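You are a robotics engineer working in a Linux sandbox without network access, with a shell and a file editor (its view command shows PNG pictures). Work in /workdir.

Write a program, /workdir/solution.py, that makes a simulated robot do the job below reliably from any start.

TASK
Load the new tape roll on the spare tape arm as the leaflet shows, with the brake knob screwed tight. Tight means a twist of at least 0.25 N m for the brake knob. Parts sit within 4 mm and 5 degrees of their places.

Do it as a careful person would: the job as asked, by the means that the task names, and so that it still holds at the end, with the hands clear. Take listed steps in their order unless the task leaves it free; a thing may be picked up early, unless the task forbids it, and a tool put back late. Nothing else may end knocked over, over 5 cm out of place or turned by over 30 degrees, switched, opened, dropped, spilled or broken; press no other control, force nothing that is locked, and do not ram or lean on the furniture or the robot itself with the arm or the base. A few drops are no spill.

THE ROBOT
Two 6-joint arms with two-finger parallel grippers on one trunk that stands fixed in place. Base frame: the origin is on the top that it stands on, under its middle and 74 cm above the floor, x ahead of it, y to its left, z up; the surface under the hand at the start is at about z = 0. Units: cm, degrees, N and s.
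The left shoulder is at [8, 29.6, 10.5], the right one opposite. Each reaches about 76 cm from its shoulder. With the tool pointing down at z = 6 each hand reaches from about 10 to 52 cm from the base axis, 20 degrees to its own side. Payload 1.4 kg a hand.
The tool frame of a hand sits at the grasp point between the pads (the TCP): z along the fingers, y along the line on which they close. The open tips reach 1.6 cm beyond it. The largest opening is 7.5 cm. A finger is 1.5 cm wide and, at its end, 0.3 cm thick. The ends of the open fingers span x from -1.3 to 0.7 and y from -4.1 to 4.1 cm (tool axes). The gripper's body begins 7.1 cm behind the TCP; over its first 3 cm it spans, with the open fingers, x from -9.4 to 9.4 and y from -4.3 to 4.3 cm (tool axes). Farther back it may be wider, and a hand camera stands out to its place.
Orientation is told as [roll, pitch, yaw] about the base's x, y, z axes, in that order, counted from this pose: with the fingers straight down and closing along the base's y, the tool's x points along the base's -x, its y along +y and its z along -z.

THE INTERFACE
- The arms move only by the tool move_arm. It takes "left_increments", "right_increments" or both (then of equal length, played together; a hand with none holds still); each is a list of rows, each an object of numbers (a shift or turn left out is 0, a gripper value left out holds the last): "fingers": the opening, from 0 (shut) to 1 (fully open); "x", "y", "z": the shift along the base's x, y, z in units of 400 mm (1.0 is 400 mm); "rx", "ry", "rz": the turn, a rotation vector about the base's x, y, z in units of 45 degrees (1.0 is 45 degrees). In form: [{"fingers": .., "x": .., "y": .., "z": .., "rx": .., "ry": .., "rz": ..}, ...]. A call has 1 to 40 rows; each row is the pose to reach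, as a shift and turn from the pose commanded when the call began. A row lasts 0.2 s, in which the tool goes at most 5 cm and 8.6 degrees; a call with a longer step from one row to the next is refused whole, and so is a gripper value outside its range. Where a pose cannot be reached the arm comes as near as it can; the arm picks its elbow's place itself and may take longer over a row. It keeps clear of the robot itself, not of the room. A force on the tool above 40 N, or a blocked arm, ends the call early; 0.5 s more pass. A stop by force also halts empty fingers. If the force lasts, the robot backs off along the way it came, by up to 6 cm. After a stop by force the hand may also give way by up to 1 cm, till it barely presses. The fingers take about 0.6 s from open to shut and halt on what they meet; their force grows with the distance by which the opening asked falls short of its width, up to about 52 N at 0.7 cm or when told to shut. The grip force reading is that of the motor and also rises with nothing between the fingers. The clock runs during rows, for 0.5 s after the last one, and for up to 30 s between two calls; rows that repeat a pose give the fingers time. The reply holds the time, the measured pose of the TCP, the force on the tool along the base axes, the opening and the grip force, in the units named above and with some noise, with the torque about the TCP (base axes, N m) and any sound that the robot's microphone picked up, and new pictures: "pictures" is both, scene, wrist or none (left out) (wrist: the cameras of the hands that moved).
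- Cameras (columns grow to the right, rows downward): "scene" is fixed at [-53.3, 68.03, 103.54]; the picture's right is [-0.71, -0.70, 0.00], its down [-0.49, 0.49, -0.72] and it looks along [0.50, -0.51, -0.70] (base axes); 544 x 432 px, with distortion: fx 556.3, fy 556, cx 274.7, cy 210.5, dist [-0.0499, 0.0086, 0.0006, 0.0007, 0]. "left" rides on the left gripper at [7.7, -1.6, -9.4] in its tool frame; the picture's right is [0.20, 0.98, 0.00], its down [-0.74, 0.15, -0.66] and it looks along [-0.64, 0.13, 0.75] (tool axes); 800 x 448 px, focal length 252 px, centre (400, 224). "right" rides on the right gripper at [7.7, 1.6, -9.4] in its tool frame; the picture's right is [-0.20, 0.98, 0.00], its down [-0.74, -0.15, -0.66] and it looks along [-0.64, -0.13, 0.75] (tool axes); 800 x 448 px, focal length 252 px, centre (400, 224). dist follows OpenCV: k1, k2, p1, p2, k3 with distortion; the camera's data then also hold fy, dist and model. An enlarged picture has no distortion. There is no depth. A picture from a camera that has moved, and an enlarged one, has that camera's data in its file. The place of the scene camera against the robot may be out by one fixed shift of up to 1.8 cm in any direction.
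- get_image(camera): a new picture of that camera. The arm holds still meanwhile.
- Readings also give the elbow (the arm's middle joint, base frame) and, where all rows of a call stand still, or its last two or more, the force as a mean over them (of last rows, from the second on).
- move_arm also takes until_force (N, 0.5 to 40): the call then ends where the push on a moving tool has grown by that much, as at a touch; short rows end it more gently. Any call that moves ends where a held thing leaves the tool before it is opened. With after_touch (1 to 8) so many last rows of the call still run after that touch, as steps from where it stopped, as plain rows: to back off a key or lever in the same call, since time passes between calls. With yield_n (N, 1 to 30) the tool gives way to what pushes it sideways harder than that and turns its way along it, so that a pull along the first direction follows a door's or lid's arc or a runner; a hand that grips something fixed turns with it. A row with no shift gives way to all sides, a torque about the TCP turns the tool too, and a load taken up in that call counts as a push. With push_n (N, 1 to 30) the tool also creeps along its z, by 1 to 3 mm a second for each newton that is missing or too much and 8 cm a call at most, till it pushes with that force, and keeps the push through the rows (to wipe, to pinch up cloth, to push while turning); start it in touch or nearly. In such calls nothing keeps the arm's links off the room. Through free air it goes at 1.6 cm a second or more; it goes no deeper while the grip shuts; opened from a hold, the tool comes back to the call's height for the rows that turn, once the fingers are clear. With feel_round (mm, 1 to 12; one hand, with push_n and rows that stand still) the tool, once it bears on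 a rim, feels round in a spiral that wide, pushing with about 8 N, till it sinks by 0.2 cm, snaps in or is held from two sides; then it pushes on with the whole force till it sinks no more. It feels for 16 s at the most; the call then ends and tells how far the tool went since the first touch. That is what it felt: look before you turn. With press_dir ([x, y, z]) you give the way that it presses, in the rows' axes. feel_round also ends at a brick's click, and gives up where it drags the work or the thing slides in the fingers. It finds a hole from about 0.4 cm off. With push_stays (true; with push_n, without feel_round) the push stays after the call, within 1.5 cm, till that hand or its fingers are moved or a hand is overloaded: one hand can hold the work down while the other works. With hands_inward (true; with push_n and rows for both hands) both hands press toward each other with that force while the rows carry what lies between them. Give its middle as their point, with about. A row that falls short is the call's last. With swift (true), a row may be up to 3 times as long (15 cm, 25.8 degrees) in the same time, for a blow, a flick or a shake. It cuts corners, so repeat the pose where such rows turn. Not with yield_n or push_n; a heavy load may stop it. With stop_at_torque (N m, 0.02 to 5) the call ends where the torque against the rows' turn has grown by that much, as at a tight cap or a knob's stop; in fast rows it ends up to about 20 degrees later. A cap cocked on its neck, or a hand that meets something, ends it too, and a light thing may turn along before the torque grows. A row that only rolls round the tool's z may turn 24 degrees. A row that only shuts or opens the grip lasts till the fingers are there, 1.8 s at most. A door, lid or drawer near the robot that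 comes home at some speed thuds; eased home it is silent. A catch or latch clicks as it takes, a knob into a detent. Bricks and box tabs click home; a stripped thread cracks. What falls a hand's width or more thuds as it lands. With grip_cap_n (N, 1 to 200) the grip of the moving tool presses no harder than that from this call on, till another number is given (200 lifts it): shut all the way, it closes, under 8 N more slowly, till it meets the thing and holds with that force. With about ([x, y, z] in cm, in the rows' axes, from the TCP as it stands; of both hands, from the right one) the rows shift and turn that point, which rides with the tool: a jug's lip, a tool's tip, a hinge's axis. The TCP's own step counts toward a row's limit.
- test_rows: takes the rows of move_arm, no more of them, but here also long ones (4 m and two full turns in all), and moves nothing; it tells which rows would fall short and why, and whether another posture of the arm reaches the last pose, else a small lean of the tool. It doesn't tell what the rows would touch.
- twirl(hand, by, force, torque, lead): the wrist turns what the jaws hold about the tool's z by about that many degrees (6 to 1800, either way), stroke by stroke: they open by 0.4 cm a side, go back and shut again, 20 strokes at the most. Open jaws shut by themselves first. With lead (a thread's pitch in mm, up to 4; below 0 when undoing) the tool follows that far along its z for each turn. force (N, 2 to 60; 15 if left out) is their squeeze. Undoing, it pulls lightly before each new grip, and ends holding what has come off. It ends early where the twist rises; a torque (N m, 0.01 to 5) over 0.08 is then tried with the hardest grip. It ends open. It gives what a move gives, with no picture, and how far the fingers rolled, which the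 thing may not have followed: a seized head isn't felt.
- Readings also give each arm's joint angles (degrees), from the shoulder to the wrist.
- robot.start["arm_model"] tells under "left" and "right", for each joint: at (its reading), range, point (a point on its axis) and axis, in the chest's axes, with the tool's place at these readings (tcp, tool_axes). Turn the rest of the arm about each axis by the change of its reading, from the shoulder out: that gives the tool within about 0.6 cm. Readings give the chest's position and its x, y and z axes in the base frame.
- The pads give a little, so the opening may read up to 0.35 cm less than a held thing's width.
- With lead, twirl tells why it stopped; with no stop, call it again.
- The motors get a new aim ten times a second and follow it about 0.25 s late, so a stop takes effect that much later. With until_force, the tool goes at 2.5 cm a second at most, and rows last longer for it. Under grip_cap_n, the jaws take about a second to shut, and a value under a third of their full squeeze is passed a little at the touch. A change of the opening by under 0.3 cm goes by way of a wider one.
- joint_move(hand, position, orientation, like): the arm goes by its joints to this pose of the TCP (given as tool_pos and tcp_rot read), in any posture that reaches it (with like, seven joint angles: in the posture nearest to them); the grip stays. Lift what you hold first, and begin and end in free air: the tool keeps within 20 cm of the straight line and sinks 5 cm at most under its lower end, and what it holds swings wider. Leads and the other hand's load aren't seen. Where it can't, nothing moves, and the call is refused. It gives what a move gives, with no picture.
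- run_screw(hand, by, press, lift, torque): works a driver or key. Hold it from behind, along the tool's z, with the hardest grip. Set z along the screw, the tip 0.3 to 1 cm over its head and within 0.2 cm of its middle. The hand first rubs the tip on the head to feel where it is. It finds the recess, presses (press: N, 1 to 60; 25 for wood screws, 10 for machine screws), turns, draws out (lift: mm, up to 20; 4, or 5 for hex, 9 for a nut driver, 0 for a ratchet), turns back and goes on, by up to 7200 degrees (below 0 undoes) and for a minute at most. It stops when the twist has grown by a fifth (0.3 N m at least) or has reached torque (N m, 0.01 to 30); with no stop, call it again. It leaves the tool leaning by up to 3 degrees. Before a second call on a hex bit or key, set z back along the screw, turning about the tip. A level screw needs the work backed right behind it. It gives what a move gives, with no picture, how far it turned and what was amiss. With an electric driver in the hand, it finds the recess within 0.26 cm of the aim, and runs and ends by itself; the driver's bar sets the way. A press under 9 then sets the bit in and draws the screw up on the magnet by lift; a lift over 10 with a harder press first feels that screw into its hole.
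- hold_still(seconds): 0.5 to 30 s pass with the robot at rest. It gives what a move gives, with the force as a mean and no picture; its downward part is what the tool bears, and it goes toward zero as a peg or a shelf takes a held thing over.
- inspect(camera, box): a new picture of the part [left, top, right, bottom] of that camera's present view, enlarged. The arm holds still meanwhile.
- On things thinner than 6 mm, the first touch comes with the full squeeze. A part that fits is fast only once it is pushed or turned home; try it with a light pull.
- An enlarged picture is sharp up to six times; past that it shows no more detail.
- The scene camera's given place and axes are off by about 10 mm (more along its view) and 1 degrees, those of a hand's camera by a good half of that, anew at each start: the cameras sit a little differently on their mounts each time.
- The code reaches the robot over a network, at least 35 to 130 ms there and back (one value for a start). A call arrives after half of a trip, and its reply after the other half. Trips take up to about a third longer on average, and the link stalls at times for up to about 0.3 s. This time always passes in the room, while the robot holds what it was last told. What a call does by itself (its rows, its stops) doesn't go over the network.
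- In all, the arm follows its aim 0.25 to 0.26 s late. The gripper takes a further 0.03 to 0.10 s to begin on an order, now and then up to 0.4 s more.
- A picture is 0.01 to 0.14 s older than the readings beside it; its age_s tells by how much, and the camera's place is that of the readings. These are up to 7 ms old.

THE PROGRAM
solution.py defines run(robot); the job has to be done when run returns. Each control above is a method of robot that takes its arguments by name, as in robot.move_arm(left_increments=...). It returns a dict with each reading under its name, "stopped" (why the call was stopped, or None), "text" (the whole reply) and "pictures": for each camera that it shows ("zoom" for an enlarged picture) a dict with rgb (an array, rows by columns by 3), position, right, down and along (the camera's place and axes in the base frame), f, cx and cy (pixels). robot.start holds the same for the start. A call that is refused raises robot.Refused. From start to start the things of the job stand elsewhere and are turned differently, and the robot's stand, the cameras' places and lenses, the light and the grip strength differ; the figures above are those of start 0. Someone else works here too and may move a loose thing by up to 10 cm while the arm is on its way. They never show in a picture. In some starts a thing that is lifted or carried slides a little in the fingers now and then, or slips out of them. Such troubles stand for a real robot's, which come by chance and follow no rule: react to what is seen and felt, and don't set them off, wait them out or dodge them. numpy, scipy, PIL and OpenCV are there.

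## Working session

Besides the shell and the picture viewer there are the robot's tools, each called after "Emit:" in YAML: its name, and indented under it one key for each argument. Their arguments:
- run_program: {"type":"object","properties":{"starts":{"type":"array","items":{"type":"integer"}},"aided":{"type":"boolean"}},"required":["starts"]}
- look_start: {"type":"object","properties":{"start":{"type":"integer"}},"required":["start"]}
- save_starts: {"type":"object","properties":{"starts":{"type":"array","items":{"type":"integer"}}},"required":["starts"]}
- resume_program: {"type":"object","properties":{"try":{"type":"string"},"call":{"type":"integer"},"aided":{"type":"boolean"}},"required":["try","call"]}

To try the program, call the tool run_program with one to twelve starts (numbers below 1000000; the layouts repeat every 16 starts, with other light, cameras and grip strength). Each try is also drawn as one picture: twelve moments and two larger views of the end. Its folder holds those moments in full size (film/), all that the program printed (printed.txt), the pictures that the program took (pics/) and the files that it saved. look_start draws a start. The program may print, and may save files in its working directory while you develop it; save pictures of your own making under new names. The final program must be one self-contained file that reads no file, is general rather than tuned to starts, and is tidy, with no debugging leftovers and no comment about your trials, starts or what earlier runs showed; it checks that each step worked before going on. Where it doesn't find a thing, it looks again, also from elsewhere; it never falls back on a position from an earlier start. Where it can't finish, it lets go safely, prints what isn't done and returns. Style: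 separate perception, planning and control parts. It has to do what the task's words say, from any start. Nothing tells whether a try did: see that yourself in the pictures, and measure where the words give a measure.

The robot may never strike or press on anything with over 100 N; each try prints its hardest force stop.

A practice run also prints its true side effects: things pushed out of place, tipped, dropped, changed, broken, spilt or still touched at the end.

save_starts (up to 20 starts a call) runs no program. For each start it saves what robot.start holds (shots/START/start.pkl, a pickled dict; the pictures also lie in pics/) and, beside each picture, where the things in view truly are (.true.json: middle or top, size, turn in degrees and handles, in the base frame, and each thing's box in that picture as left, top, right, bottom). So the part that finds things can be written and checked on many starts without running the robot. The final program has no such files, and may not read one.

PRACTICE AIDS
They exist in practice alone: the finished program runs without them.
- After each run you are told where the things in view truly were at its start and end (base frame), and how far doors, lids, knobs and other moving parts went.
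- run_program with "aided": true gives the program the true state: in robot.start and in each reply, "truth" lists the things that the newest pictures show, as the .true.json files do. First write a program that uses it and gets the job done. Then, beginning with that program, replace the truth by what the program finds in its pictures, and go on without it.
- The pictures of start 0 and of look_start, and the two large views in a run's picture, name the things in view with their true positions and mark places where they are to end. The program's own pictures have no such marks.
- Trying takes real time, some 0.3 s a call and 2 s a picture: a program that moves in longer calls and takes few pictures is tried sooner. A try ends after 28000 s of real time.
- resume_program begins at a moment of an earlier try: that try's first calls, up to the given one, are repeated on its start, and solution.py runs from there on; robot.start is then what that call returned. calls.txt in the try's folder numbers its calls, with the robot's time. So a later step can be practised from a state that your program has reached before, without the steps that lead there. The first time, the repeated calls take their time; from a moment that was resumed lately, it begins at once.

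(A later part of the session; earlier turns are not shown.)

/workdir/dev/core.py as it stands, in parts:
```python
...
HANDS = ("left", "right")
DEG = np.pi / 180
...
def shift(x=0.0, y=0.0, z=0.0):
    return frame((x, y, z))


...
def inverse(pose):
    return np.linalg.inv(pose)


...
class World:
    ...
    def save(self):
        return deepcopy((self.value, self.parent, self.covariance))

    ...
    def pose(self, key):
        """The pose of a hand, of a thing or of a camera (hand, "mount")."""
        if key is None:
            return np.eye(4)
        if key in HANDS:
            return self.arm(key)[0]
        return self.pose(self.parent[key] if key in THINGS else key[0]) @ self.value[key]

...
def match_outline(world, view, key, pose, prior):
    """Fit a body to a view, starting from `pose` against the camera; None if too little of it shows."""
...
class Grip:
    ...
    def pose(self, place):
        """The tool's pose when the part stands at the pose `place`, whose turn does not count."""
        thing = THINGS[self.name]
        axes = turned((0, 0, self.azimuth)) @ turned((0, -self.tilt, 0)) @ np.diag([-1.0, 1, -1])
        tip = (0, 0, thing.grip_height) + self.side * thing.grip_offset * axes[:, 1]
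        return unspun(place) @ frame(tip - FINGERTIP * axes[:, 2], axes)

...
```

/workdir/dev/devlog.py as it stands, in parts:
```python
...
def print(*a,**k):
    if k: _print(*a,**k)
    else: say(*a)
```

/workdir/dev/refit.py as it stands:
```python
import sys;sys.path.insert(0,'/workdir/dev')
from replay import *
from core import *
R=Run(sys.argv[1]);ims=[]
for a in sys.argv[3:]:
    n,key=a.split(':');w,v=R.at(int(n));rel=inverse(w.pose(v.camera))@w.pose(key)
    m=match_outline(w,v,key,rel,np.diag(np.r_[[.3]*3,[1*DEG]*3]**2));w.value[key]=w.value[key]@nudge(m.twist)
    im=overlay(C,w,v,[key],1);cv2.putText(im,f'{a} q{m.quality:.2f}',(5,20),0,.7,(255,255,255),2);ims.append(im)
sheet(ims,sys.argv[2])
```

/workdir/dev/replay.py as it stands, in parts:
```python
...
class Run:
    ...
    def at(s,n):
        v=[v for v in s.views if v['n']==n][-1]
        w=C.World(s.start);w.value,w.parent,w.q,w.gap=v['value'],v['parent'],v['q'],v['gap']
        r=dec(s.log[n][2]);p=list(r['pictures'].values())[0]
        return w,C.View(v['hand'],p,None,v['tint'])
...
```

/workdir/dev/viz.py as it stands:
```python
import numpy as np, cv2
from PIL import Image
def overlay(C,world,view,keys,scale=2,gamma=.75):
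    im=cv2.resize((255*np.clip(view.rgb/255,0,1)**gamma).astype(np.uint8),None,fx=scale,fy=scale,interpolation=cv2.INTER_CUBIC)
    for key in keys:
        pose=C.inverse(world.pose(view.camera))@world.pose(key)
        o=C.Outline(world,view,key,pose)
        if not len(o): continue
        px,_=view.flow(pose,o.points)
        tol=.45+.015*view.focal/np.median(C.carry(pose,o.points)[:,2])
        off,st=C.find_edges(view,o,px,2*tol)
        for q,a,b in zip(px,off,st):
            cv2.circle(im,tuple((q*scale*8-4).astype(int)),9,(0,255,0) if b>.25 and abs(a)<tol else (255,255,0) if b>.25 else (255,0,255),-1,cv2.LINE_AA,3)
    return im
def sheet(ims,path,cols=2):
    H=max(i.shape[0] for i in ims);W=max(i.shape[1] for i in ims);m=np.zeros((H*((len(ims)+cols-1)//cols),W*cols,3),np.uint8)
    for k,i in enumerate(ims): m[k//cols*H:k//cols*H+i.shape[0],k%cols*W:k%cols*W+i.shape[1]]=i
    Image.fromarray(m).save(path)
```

View /workdir/tmp/a.png

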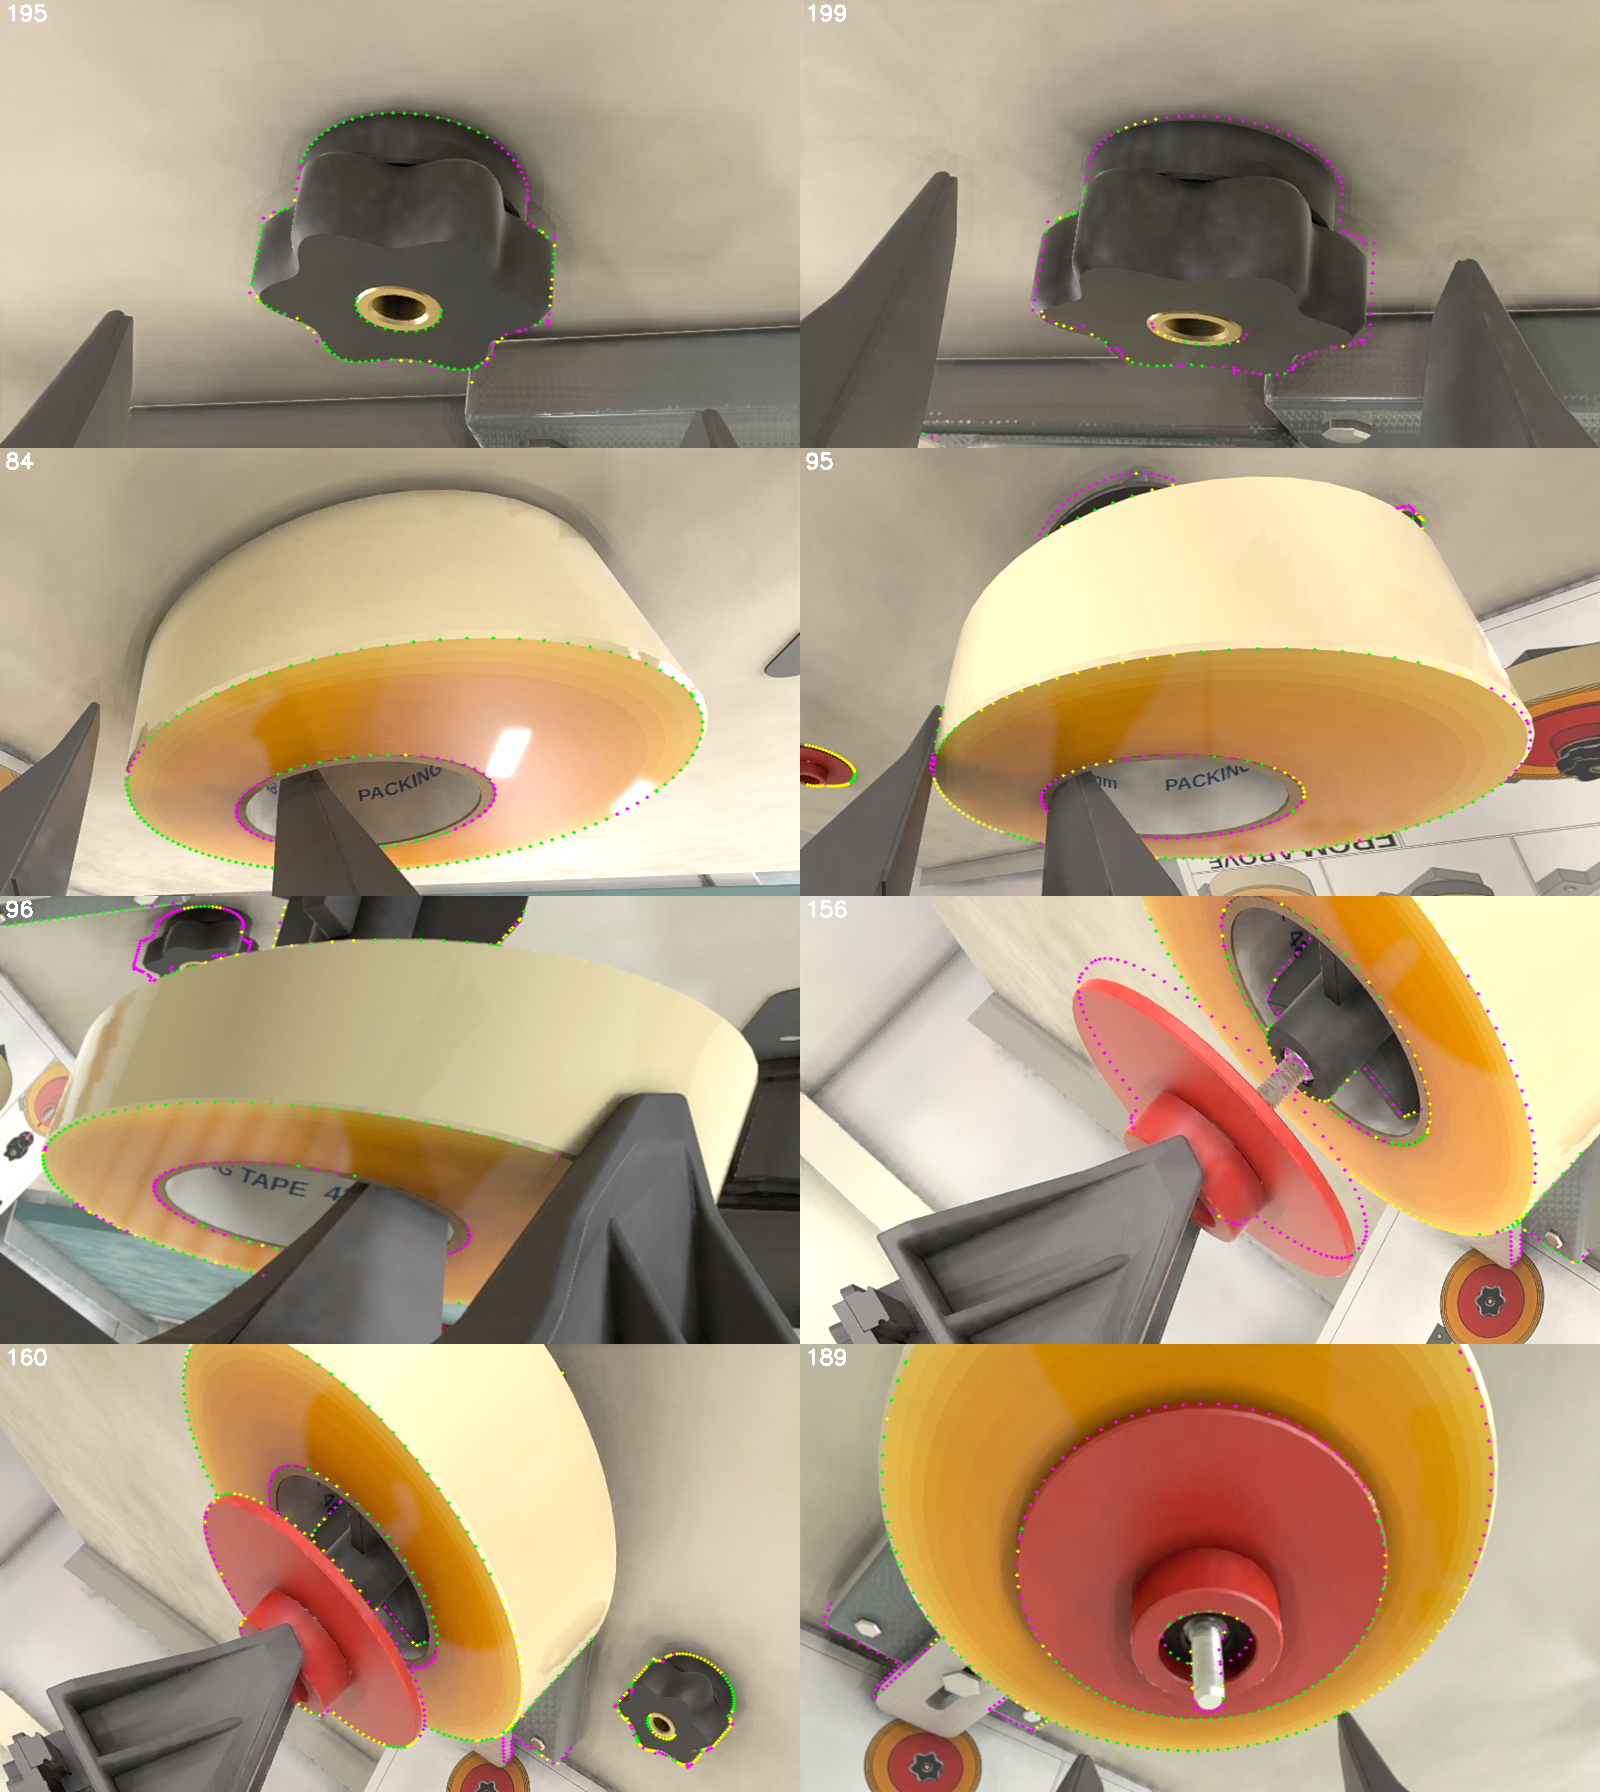

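View /workdir/tmp/b.png

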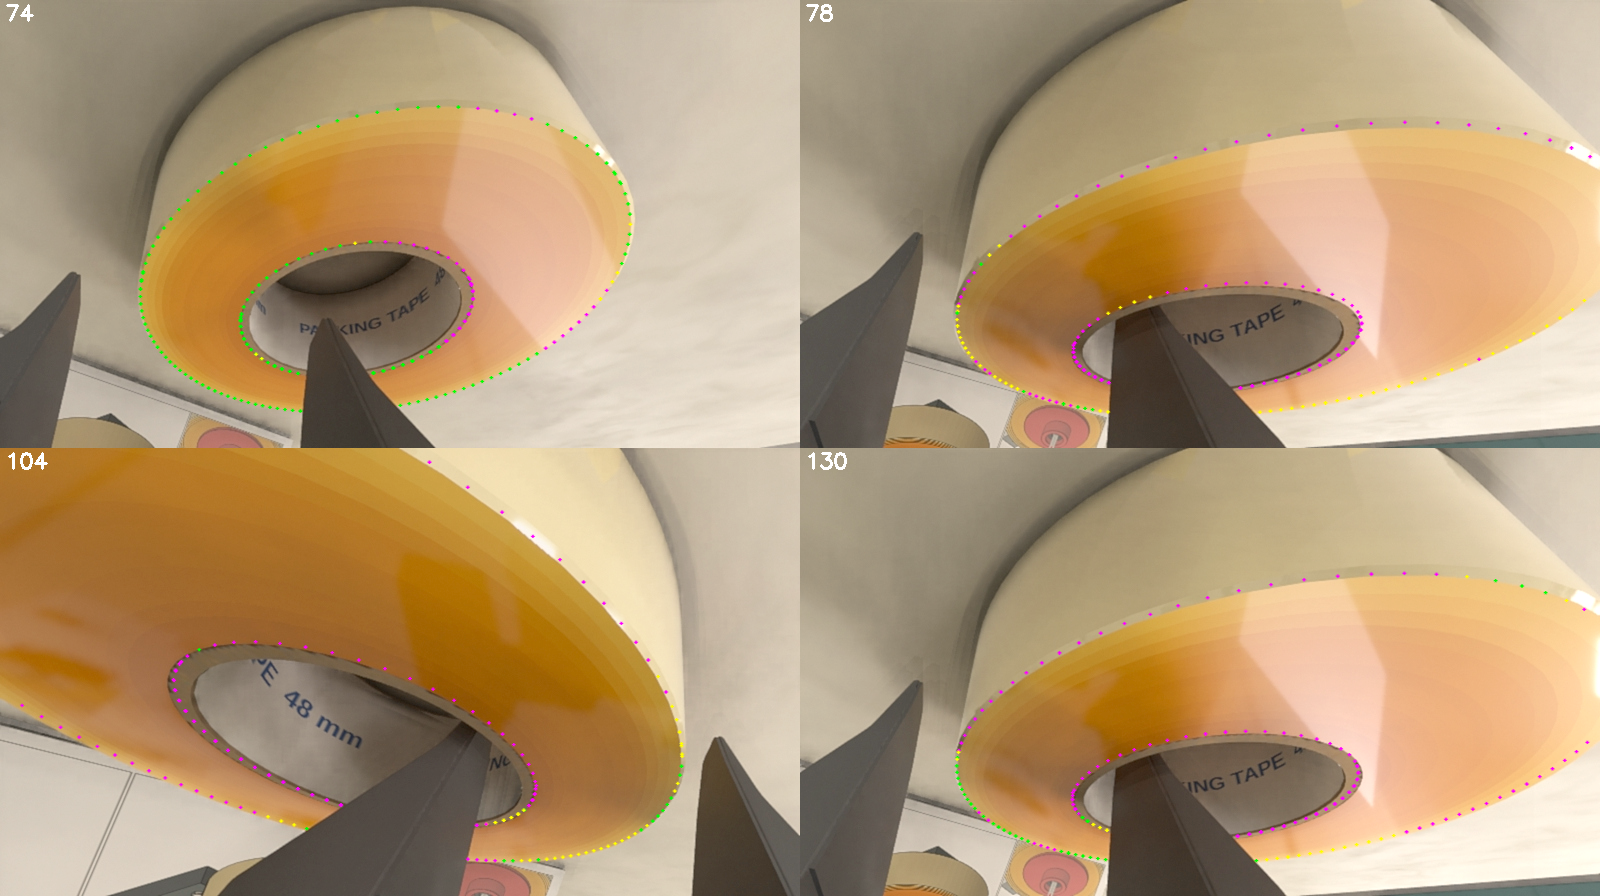

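```bash
cd /workdir && grep -v "slide z" runs/013_start1/detail.txt | sed -n 1,110p | cut -c1-200; echo; grep -n -A3 -B12 "\*\*" runs/013_start3/detail.txt | grep -v "slide z" | cut -c1-220 | head -90
```

```text
[22 36s] arm@None [-0.01  0.02  6.1 ] lean 0.2
[22 36s] hub@None [ -6.6  -10.94   3.31] lean 0.0 | truth [24.5, -30.9, 3.3] 0
[22 36s] roll@None [-13.02  24.93   2.4 ] lean 0.1 | truth [18.1, 4.7, 2.4] 0
[22 36s] disc@None [  0.   -32.42   1.  ] lean 0.1 | truth [31.1, -52.2, 1.0] 0
[22 36s] knob@None [-9.34  1.76  1.17] lean 0.0 | truth [21.7, -18.3, 1.2] 0
[22 36s] spindle [ 31.68 -20.71   0.  ] -0.07175472279252869
[22 36s] > fit  hub
[22 36s] > set_aside  knob
[22 36s] > take  <knob right t20 s1 a-13>
[22 36s] > reach_for  <knob right t20 s1 a-13>
[25 65s]       right x1.0 roll True n31 q0.96 [0.23 0.21 0.36] [ 0.33 -0.32 -0.11]
[25 65s]       right x1.0 disc True n94 q0.95 [ 0.22 -0.26  0.18] [-0.14  0.53  0.18]
[25 65s]       right x1.0 arm True n162 q0.63 [-0.26 -0.02  0.08] [0.05 0.48 0.57]
[25 65s]       right x1.0 hub True n87 q0.96 [-0.08 -0.04  0.13] [-0.13  0.31  0.3 ]
[25 65s]       right x1.0 knob True n152 q0.88 [-0.03 -0.04 -0.  ] [ 0.06 -0.02  0.03]
[26 65s]       right x4.4 knob True n153 q0.72 [-0.1  -0.01  0.09] [-0.03 -0.01 11.97]
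[30 74s]       right x3.4 knob True n141 q0.68 [-0.08  0.14  0.19] [ 0.12 -0.24  0.45]
[31 76s] < reach_for  knob@None [-9.47  1.77  1.17] lean 0.0 | truth [21.7, -18.3, 1.2] 0
[35 85s] > study_load  right
[36 85s]       right x3.4 knob True n108 q0.83 [-0.    0.01  0.04] [ 0.23  0.02 -0.07]
[36 85s] < study_load  knob@right [-12.64   2.47  11.94] lean 0.4 | truth [18.5, -17.6, 11.8] 0
[36 85s] < take  knob@right [-12.64   2.47  11.94] lean 0.4 | truth [18.5, -17.6, 11.8] 0
[36 85s] > put_down  <knob right t20 s1 a25> [ 17. -12.   0.]
[39 91s]       right x1.0 roll True n216 q0.87 [-0.13  0.17  0.37] [0.57 0.13 0.12]
[39 91s]       right x1.0 arm True n158 q0.65 [-0.11  0.01 -0.02] [0.05 0.2  0.18]
[39 91s]       right x1.0 hub True n112 q0.93 [0.03 0.02 0.09] [0.02 0.07 0.22]
[39 91s]       right x1.0 knob True n108 q0.89 [ 0.04 -0.01 -0.03] [0.12 0.13 0.09]
[39 91s] > study_load  right
[40 91s]       right x3.4 knob True n108 q0.84 [-0.01  0.    0.01] [-0.2  -0.11 -0.07]
[40 91s] < study_load  knob@right [-14.64   8.45  10.51] lean 0.8 | truth [16.4, -11.5, 10.4] 1
[41 95s] > lower  <knob right t20 s1 a25> [ 17. -12.   0.]
[45 101s] < lower  knob@right [-14.46   8.92   1.26] lean 0.6 | truth [16.7, -11.3, 1.2] 0
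[45 101s] > let_go  <knob right t20 s1 a25> 
[48 106s] < let_go  knob@None [-14.48   8.89   1.31] lean 0.6 | truth [16.7, -11.2, 1.2] 0
[49 106s]       right x4.5 knob True n144 q0.69 [ 0.03 -0.01  0.19] [ 0.09 -0.31  2.1 ]
[49 106s] < put_down  knob@None [-14.47   8.81   1.18] lean 0.0 | truth [16.7, -11.2, 1.2] 0
[50 113s] < set_aside  knob@None [-14.47   8.81   1.18] lean 0.0 | truth [16.7, -11.2, 1.2] 0
[50 113s] > take  <hub right t25 s1 a-48>
[50 113s] > reach_for  <hub right t25 s1 a-48>
[53 120s]       right x1.0 disc True n53 q0.98 [ 0.   -0.22  0.  ] [ 0.02  0.02 -0.13]
[53 120s]       right x1.0 arm True n206 q0.87 [-0.31  0.08  0.09] [0.04 0.16 0.4 ]
[53 120s]       right x1.0 hub True n110 q0.95 [-0.04  0.02  0.05] [ 0.01 -0.02 -0.22]
[54 120s]       right x2.1 hub True n111 q0.91 [-0.05  0.03  0.06] [ 0.02 -0.05 -0.24]
[58 127s]       right x1.8 hub True n113 q0.89 [-0.06 -0.05  0.08] [-0.   -0.06 -0.1 ]
[59 129s] < reach_for  hub@None [ -6.65 -10.94   3.33] lean 0.1 | truth [24.5, -30.9, 3.3] 0
[63 137s] > study_load  right
[64 137s]       right x1.8 hub True n96 q0.92 [ 0.12 -0.01  0.03] [ 0.21  0.15 -2.15]
[64 137s] < study_load  hub@right [-8.03 -9.6   9.32] lean 1.2 | truth [23.1, -29.6, 9.2] 1
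[64 137s] < take  hub@right [-8.03 -9.6   9.32] lean 1.2 | truth [23.1, -29.6, 9.2] 1
[64 137s] > mount  <hub right t25 s1 a20>
[65 141s] ! ['heard: thud', 'stopped in row 12 (right hand): the held thing left the tool; the commanded pose is now the measured one']
[65 141s] X mount the hub slipped out of the fingers
[65 141s] X fit the hub slipped out of the fingers
[65 141s] ** Setback: the hub slipped out of the fingers.
[65 141s] > recover 
[70 151s] < recover  
[70 151s] > fit  hub
[70 151s] > search  hub
[72 154s]       left x1.0 roll True n270 q0.89 [-0.08 -0.05 -0.3 ] [-0.01  0.1  -0.11]
[72 154s]       left x1.0 disc True n61 q0.89 [-0.1  -0.32 -0.01] [-0.01 -0.12 -0.14]
[72 154s]       left x1.0 arm True n105 q0.75 [-0.1   0.06  0.22] [ 0.02 -0.15 -0.06]
[72 154s]       left x1.0 knob True n101 q0.79 [ 0.06 -0.13 -0.05] [-0.    0.01 -0.18]
[72 154s]       left x1.0 hub False n78 q0.48 [-0.39  0.92  0.1 ] [-0.08  0.07 13.61]
[72 154s]       left x1.0 hub False n53 q0.32 [-1.04  0.56  0.01] [-0. -0.  0.]
[72 154s]       left x1.0 hub True n29 q0.69 [-0.55 -0.1  -0.  ] [-0.    0.02 -0.6 ]
[73 160s] < search  hub@None [-13.93  25.03   3.31] lean 0.0 | truth [26.1, -29.3, 2.8] 119
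[73 160s] > set_aside  hub
[73 160s] X set_aside no hand can bring the hub within reach
[73 160s] X fit no hand can bring the hub within reach
[73 160s] ** Setback: no hand can bring the hub within reach.
[73 160s] > recover 
[77 174s] < recover  
[77 174s] > fit  hub
[77 174s] > set_aside  hub
[77 174s] X set_aside no hand can bring the hub within reach
[77 174s] X fit no hand can bring the hub within reach
[77 174s] ** Setback: no hand can bring the hub within reach.
[77 174s] > recover 
[81 189s] < recover  
[81 189s] > fit  hub
[81 189s] > set_aside  hub
[81 189s] X set_aside no hand can bring the hub within reach
[81 189s] X fit no hand can bring the hub within reach
[81 189s] ** Setback: no hand can bring the hub within reach.
[81 189s] > recover 
[85 203s] < recover  
[85 203s] > fit  hub
[85 203s] > set_aside  hub
[85 203s] X set_aside no hand can bring the hub within reach
[85 203s] X fit no hand can bring the hub within reach
[85 203s] ** Setback: no hand can bring the hub within reach.
[85 203s] > recover 
[89 217s] < recover  
[89 217s] > fit  hub
[89 217s] > set_aside  hub
[89 217s] X set_aside no hand can bring the hub within reach
[89 217s] X fit no hand can bring the hub within reach
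[89 217s] ** Setback: no hand can bring the hub within reach.
[89 217s] > recover 
[93 233s] < recover  
[93 233s] > fit  hub
[93 233s] > set_aside  hub
[93 233s] X set_aside no hand can bring the hub within reach
[93 233s] X fit no hand can bring the hub within reach
[93 233s] ** Setback: no hand can bring the hub within reach.
[93 233s] > recover 
[97 248s] < recover  
[97 248s] > fit  hub
[97 248s] > set_aside  hub
[97 248s] X set_aside no hand can bring the hub within reach

4-[22 36s] disc@None [-18.78   0.1    1.02] lean 0.1 | truth [12.4, 9.7, 1.0] 0
5-[22 36s] knob@None [-11.14 -24.89   1.19] lean 0.0 | truth [20.4, -14.9, 1.2] 0
6-[22 36s] spindle [30.94  9.85 -0.01] -1.0964970257391826
7-[22 36s] > fit  hub
8-[22 36s] > take  <hub right t30 s1 a-2>
9-[22 36s] > reach_for  <hub right t30 s1 a-2>
10-[25 66s]       right x1.0 hub False n118 q0.00 [0. 0. 0.] [0. 0. 0.]
11-[25 66s]       right x1.0 hub True n113 q0.93 [-0.79  0.47  0.36] [ 0.14 -0.05 -4.13]
12-[26 66s]       right x2.0 hub True n112 q0.91 [-0.1   0.03  0.09] [0.24 0.22 0.62]
13-[26 66s] X reach_for something has been moved
14-[26 66s] X take something has been moved
15-[26 66s] X fit something has been moved
16:[26 66s] ** Setback: something has been moved.
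17-[26 66s] > recover 
18-[32 80s] < recover  
19-[32 80s] > fit  hub
--
24-[40 96s]       right x1.7 hub True n114 q0.90 [-0.02 -0.03  0.11] [ 0.11 -0.05 -0.01]
25-[41 98s] < reach_for  hub@None [ 15.64 -35.25   3.32] lean 0.2 | truth [47.4, -24.8, 3.3] 0
28-[45 106s] > study_load  right
29-[46 106s]       right x1.7 hub True n99 q0.90 [-0.01  0.01  0.04] [0.12 0.16 0.13]
30-[46 106s] < study_load  hub@right [ 12.7  -35.61   8.58] lean 2.1 | truth [44.4, -25.2, 8.4] 2
31-[46 106s] < take  hub@right [ 12.7  -35.61   8.58] lean 2.1 | truth [44.4, -25.2, 8.4] 2
32-[46 106s] > mount  <hub right t30 s1 a58>
33-[47 109s] ! ['heard: thud', 'stopped in row 11 (right hand): the held thing left the tool; the commanded pose is now the measured one']
34-[47 109s] X mount the hub slipped out of the fingers
35-[47 109s] X fit the hub slipped out of the fingers
36:[47 109s] ** Setback: the hub slipped out of the fingers.
37-[47 109s] > recover 
38-[52 120s] < recover  
39-[52 120s] > fit  hub
--
350-[344 795s] > stroke  1 0.15
351-[348 805s] ! ['stopped in row 3 (left hand): the torque grew by the amount asked; the commanded pose is now the measured one']
352-[348 805s] < stroke True twist 0.01 z 12.67 lag [0. 0. 0.] [0. 0. 0.] F [-0.6, -0.4, 0.1] M [0.61, 0.31, 0.01] gap 4.58 knob@arm [-0.01  0.02 11.55] lean 0.6 | truth [31.0, 10.0, 11.4] 0
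353-[348 805s] > measure 
354-[352 812s]       left x1.6 roll True n76 q0.98 [0.01 0.08 0.04] [-0.05 -0.18  0.13]
355-[352 812s]       left x1.6 disc True n70 q0.83 [0.   0.01 0.  ] [-0.05 -0.09  0.02]
356-[352 812s]       left x1.6 knob True n145 q0.81 [-0.01  0.01  0.01] [ 0.07 -0.03  0.11]
357-[353 812s]       left x3.1 knob True n145 q0.75 [-0.    0.    0.01] [-0.05 -0.09  0.5 ]
358-[353 812s] < measure 10.378036440309332 twist -0.01 z 12.46 lag [0. 0. 0.] [0. 0. 0.] F [0.5, -1.1, 0.8] M [0.04, 0.01, -0.01] gap 7.15 knob@arm [-0.02  0.02 11.55] lean 0.5 | truth [31.0, 10.0, 11.4] 0
359-[353 812s] > pull_tight 
360-[364 827s] < pull_tight 0.5614844556838022 twist -0.00 z 12.69 lag [-0.03 -0.04  0.01] [ 0.08 -0.04  0.13] F [4.8, -2.0, 2.3] M [-0.11, 0.23, 0.0] gap 4.54 knob@arm [-0.02  0.02 11.55] lean 0.5 | truth [31.0, 10.0, 1
361-[367 832s] < tighten 0.5614844556838022 
362:[368 838s] ** Done 0.5614844556838022
```

```bash
cd /workdir && export OMP_NUM_THREADS=1 && python dev/refit.py 013_start0 tmp/a.png 195:knob 199:knob 189:disc 160:arm 95:roll 96:roll && python dev/refit.py 013_start2 tmp/b.png 78:roll 104:roll && python - <<'E'
from PIL import Image
a=Image.open('/workdir/tmp/a.png');b=Image.open('/workdir/tmp/b.png')
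c=Image.new('RGB',(a.width,a.height+b.height));c.paste(a,(0,0));c.paste(b,(0,a.height));c.save('/workdir/tmp/a.png')
E
```

```text
(no output)
```

View /workdir/tmp/a.png

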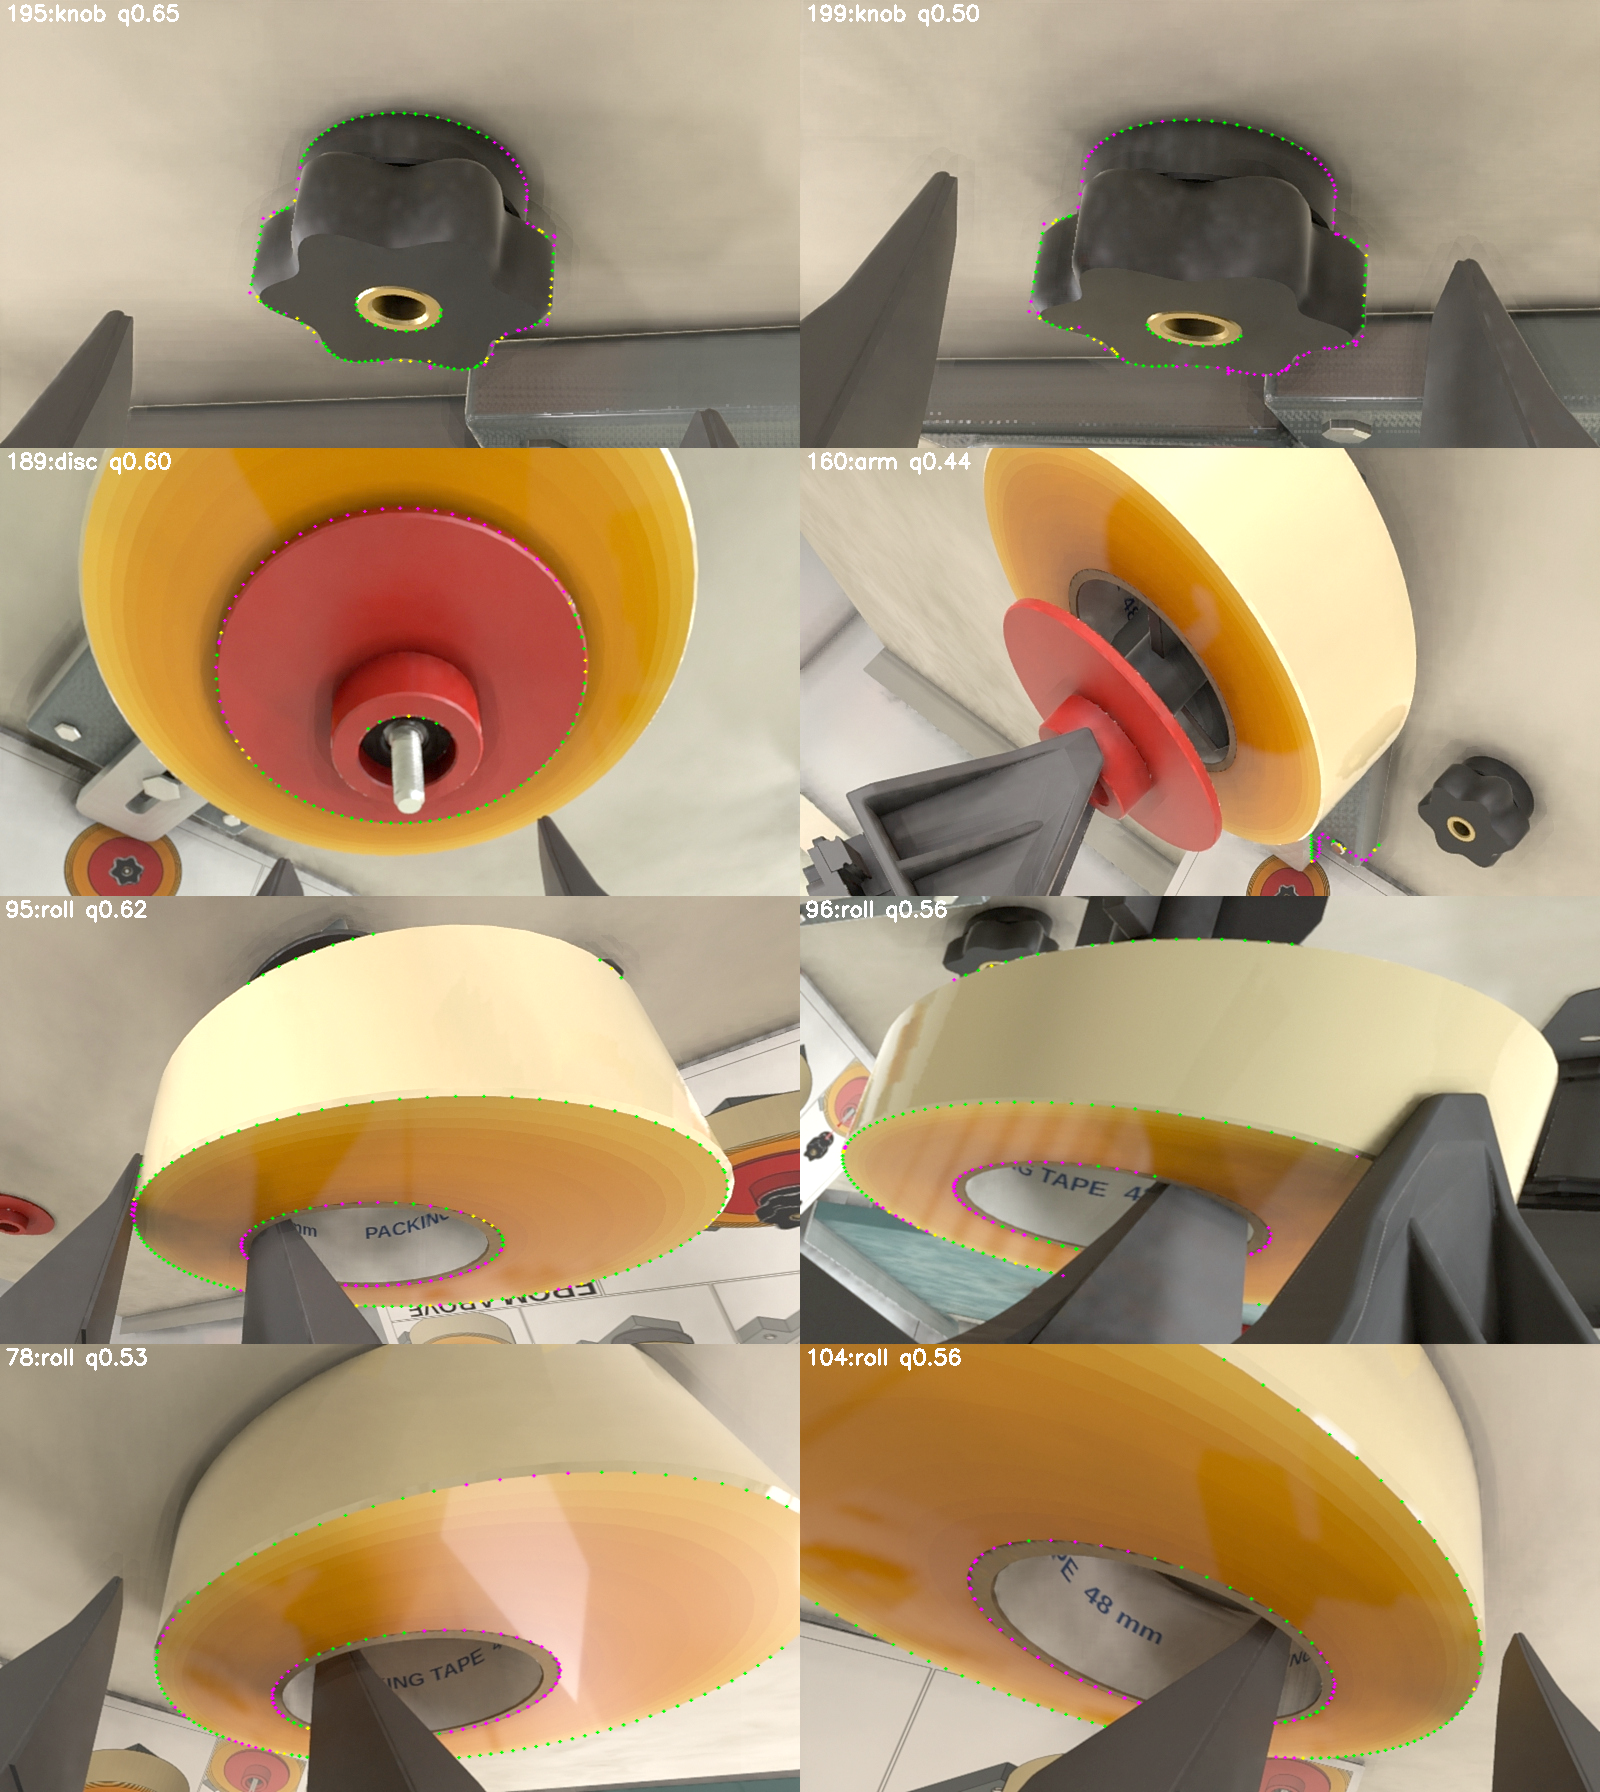

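```bash
cd /workdir && export OMP_NUM_THREADS=1 && cat > dev/bench.py <<'E'
import sys,time;sys.path.insert(0,'/workdir/dev')
from replay import *
from core import *
import collections,copy
def cases(runs,step=1):
    for d in runs:
        R=Run(d);seen=set();k=0
        for v in R.views:
            if v['n']<=23 or v['key'] in HANDS or (v['n'],v['key']) in seen: continue
            seen.add((v['n'],v['key']))
            if d=='013_start1' and v['n']>65: break
            if d=='013_start0' and v['n']>220: break
            if d=='013_start3' and v['n']==25: continue
            k+=1
            if k%step: continue
            w,view=R.at(v['n'])
            if v['key'] in w.parent: yield d,v['n'],v['key'],w,view
if __name__=='__main__':
    for a in sys.argv[3:]: exec(a,C.__dict__)
    rng=np.random.default_rng(0);pos=collections.defaultdict(list);neg=collections.defaultdict(list);low=[];high=[]
    for d,n,key,w,v in cases(sys.argv[1].split(','),int(sys.argv[2])):
        rel=inverse(w.pose(v.camera))@w.pose(key);k=(key,'zoom' if v.focal>260 else 'wide')
        m=match_outline(w,v,key,rel,np.diag(np.r_[[.25]*3,[1*DEG]*3]**2))
        if m: pos[k].append(m.quality);low.append((round(m.quality,2),d,n,key,m.count))
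        a=rng.uniform(0,7);r=rng.uniform(2.5,5)
        m=match_outline(w,v,key,rel@shift(r*np.cos(a),r*np.sin(a),0),np.diag(np.r_[[.4]*3,[1*DEG]*3]**2))
        if m: neg[k].append(m.quality);high.append((round(m.quality,2),d,n,key,m.count))
    for k in sorted(pos): print(k,len(pos[k]),'pos',np.percentile(pos[k],[0,5,25,50]).round(2),'neg',np.percentile(neg[k] or [0],[50,90,97,100]).round(2))
    print([x for x in sorted(low) if x[3]!='arm'][:12]);print(sorted(high)[::-1][:12])
E
time python dev/bench.py 013_start0,013_start1,013_start2,013_start3 1
```

```text
('arm', 'wide') 39 pos [0.47 0.5  0.57 0.7 ] neg [0.31 0.65 0.8  0.85]
('arm', 'zoom') 33 pos [0.32 0.4  0.58 0.76] neg [0.22 0.59 0.68 0.82]
('disc', 'wide') 33 pos [0.72 0.76 0.81 0.86] neg [0.09 0.82 0.96 0.98]
('disc', 'zoom') 50 pos [0.39 0.51 0.75 0.82] neg [0.09 0.33 0.5  0.52]
('hub', 'wide') 33 pos [0.22 0.48 0.8  0.9 ] neg [0.11 0.91 0.93 0.95]
('hub', 'zoom') 44 pos [0.63 0.68 0.83 0.9 ] neg [0.1  0.18 0.24 0.36]
('knob', 'wide') 29 pos [0.49 0.67 0.78 0.84] neg [0.11 0.49 0.83 0.85]
('knob', 'zoom') 49 pos [0.49 0.64 0.72 0.77] neg [0.11 0.27 0.4  0.49]
('roll', 'wide') 29 pos [0.2  0.34 0.7  0.85] neg [0.18 0.69 0.74 0.75]
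('roll', 'zoom') 75 pos [0.3  0.49 0.58 0.77] neg [0.1  0.39 0.52 0.79]
[(np.float64(0.2), '013_start2', 40, 'roll', 64), (np.float64(0.22), '013_start3', 54, 'hub', 53), (np.float64(0.26), '013_start2', 166, 'roll', 147), (np.float64(0.3), '013_start2', 168, 'roll', 165), (np.float64(0.3), '013_start2', 170, 'roll', 165), (np.float64(0.39), '013_start2', 176, 'roll', 201), (np.float64(0.39), '013_start2', 257, 'disc', 82), (np.float64(0.4), '013_start2', 215, 'hub', 39), (np.float64(0.41), '013_start2', 182, 'roll', 201), (np.float64(0.43), '013_start2', 270, 'disc', 88), (np.float64(0.44), '013_start2', 276, 'disc', 83), (np.float64(0.46), '013_start3', 169, 'roll', 146)]
[(np.float64(0.98), '013_start3', 54, 'disc', 27), (np.float64(0.96), '013_start0', 25, 'disc', 56), (np.float64(0.95), '013_start2', 147, 'hub', 81), (np.float64(0.93), '013_start2', 144, 'hub', 78), (np.float64(0.93), '013_start2', 121, 'hub', 81), (np.float64(0.92), '013_start2', 116, 'hub', 47), (np.float64(0.86), '013_start3', 75, 'hub', 97), (np.float64(0.86), '013_start2', 200, 'disc', 104), (np.float64(0.85), '013_start2', 237, 'arm', 46), (np.float64(0.85), '013_start2', 90, 'knob', 55), (np.float64(0.85), '013_start2', 40, 'hub', 106), (np.float64(0.83), '013_start2', 114, 'knob', 74)]
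real	1m57.043s
user	1m30.436s
sys	0m25.552s
```

```bash
cd /workdir && export OMP_NUM_THREADS=1 && python dev/refit.py 013_start2 tmp/a.png 40:roll 166:roll 168:roll 176:roll 257:disc 276:disc && python dev/refit.py 013_start3 tmp/b.png 54:hub 169:roll && cat > dev/vcat.py <<'E'
import sys
from PIL import Image
ims=[Image.open(p) for p in sys.argv[2:]]
c=Image.new('RGB',(max(i.width for i in ims),sum(i.height for i in ims)));y=0
for i in ims: c.paste(i,(0,y));y+=i.height
c.save(sys.argv[1])
E
python dev/vcat.py tmp/a.png tmp/a.png tmp/b.png
```

```text
(no output)
```

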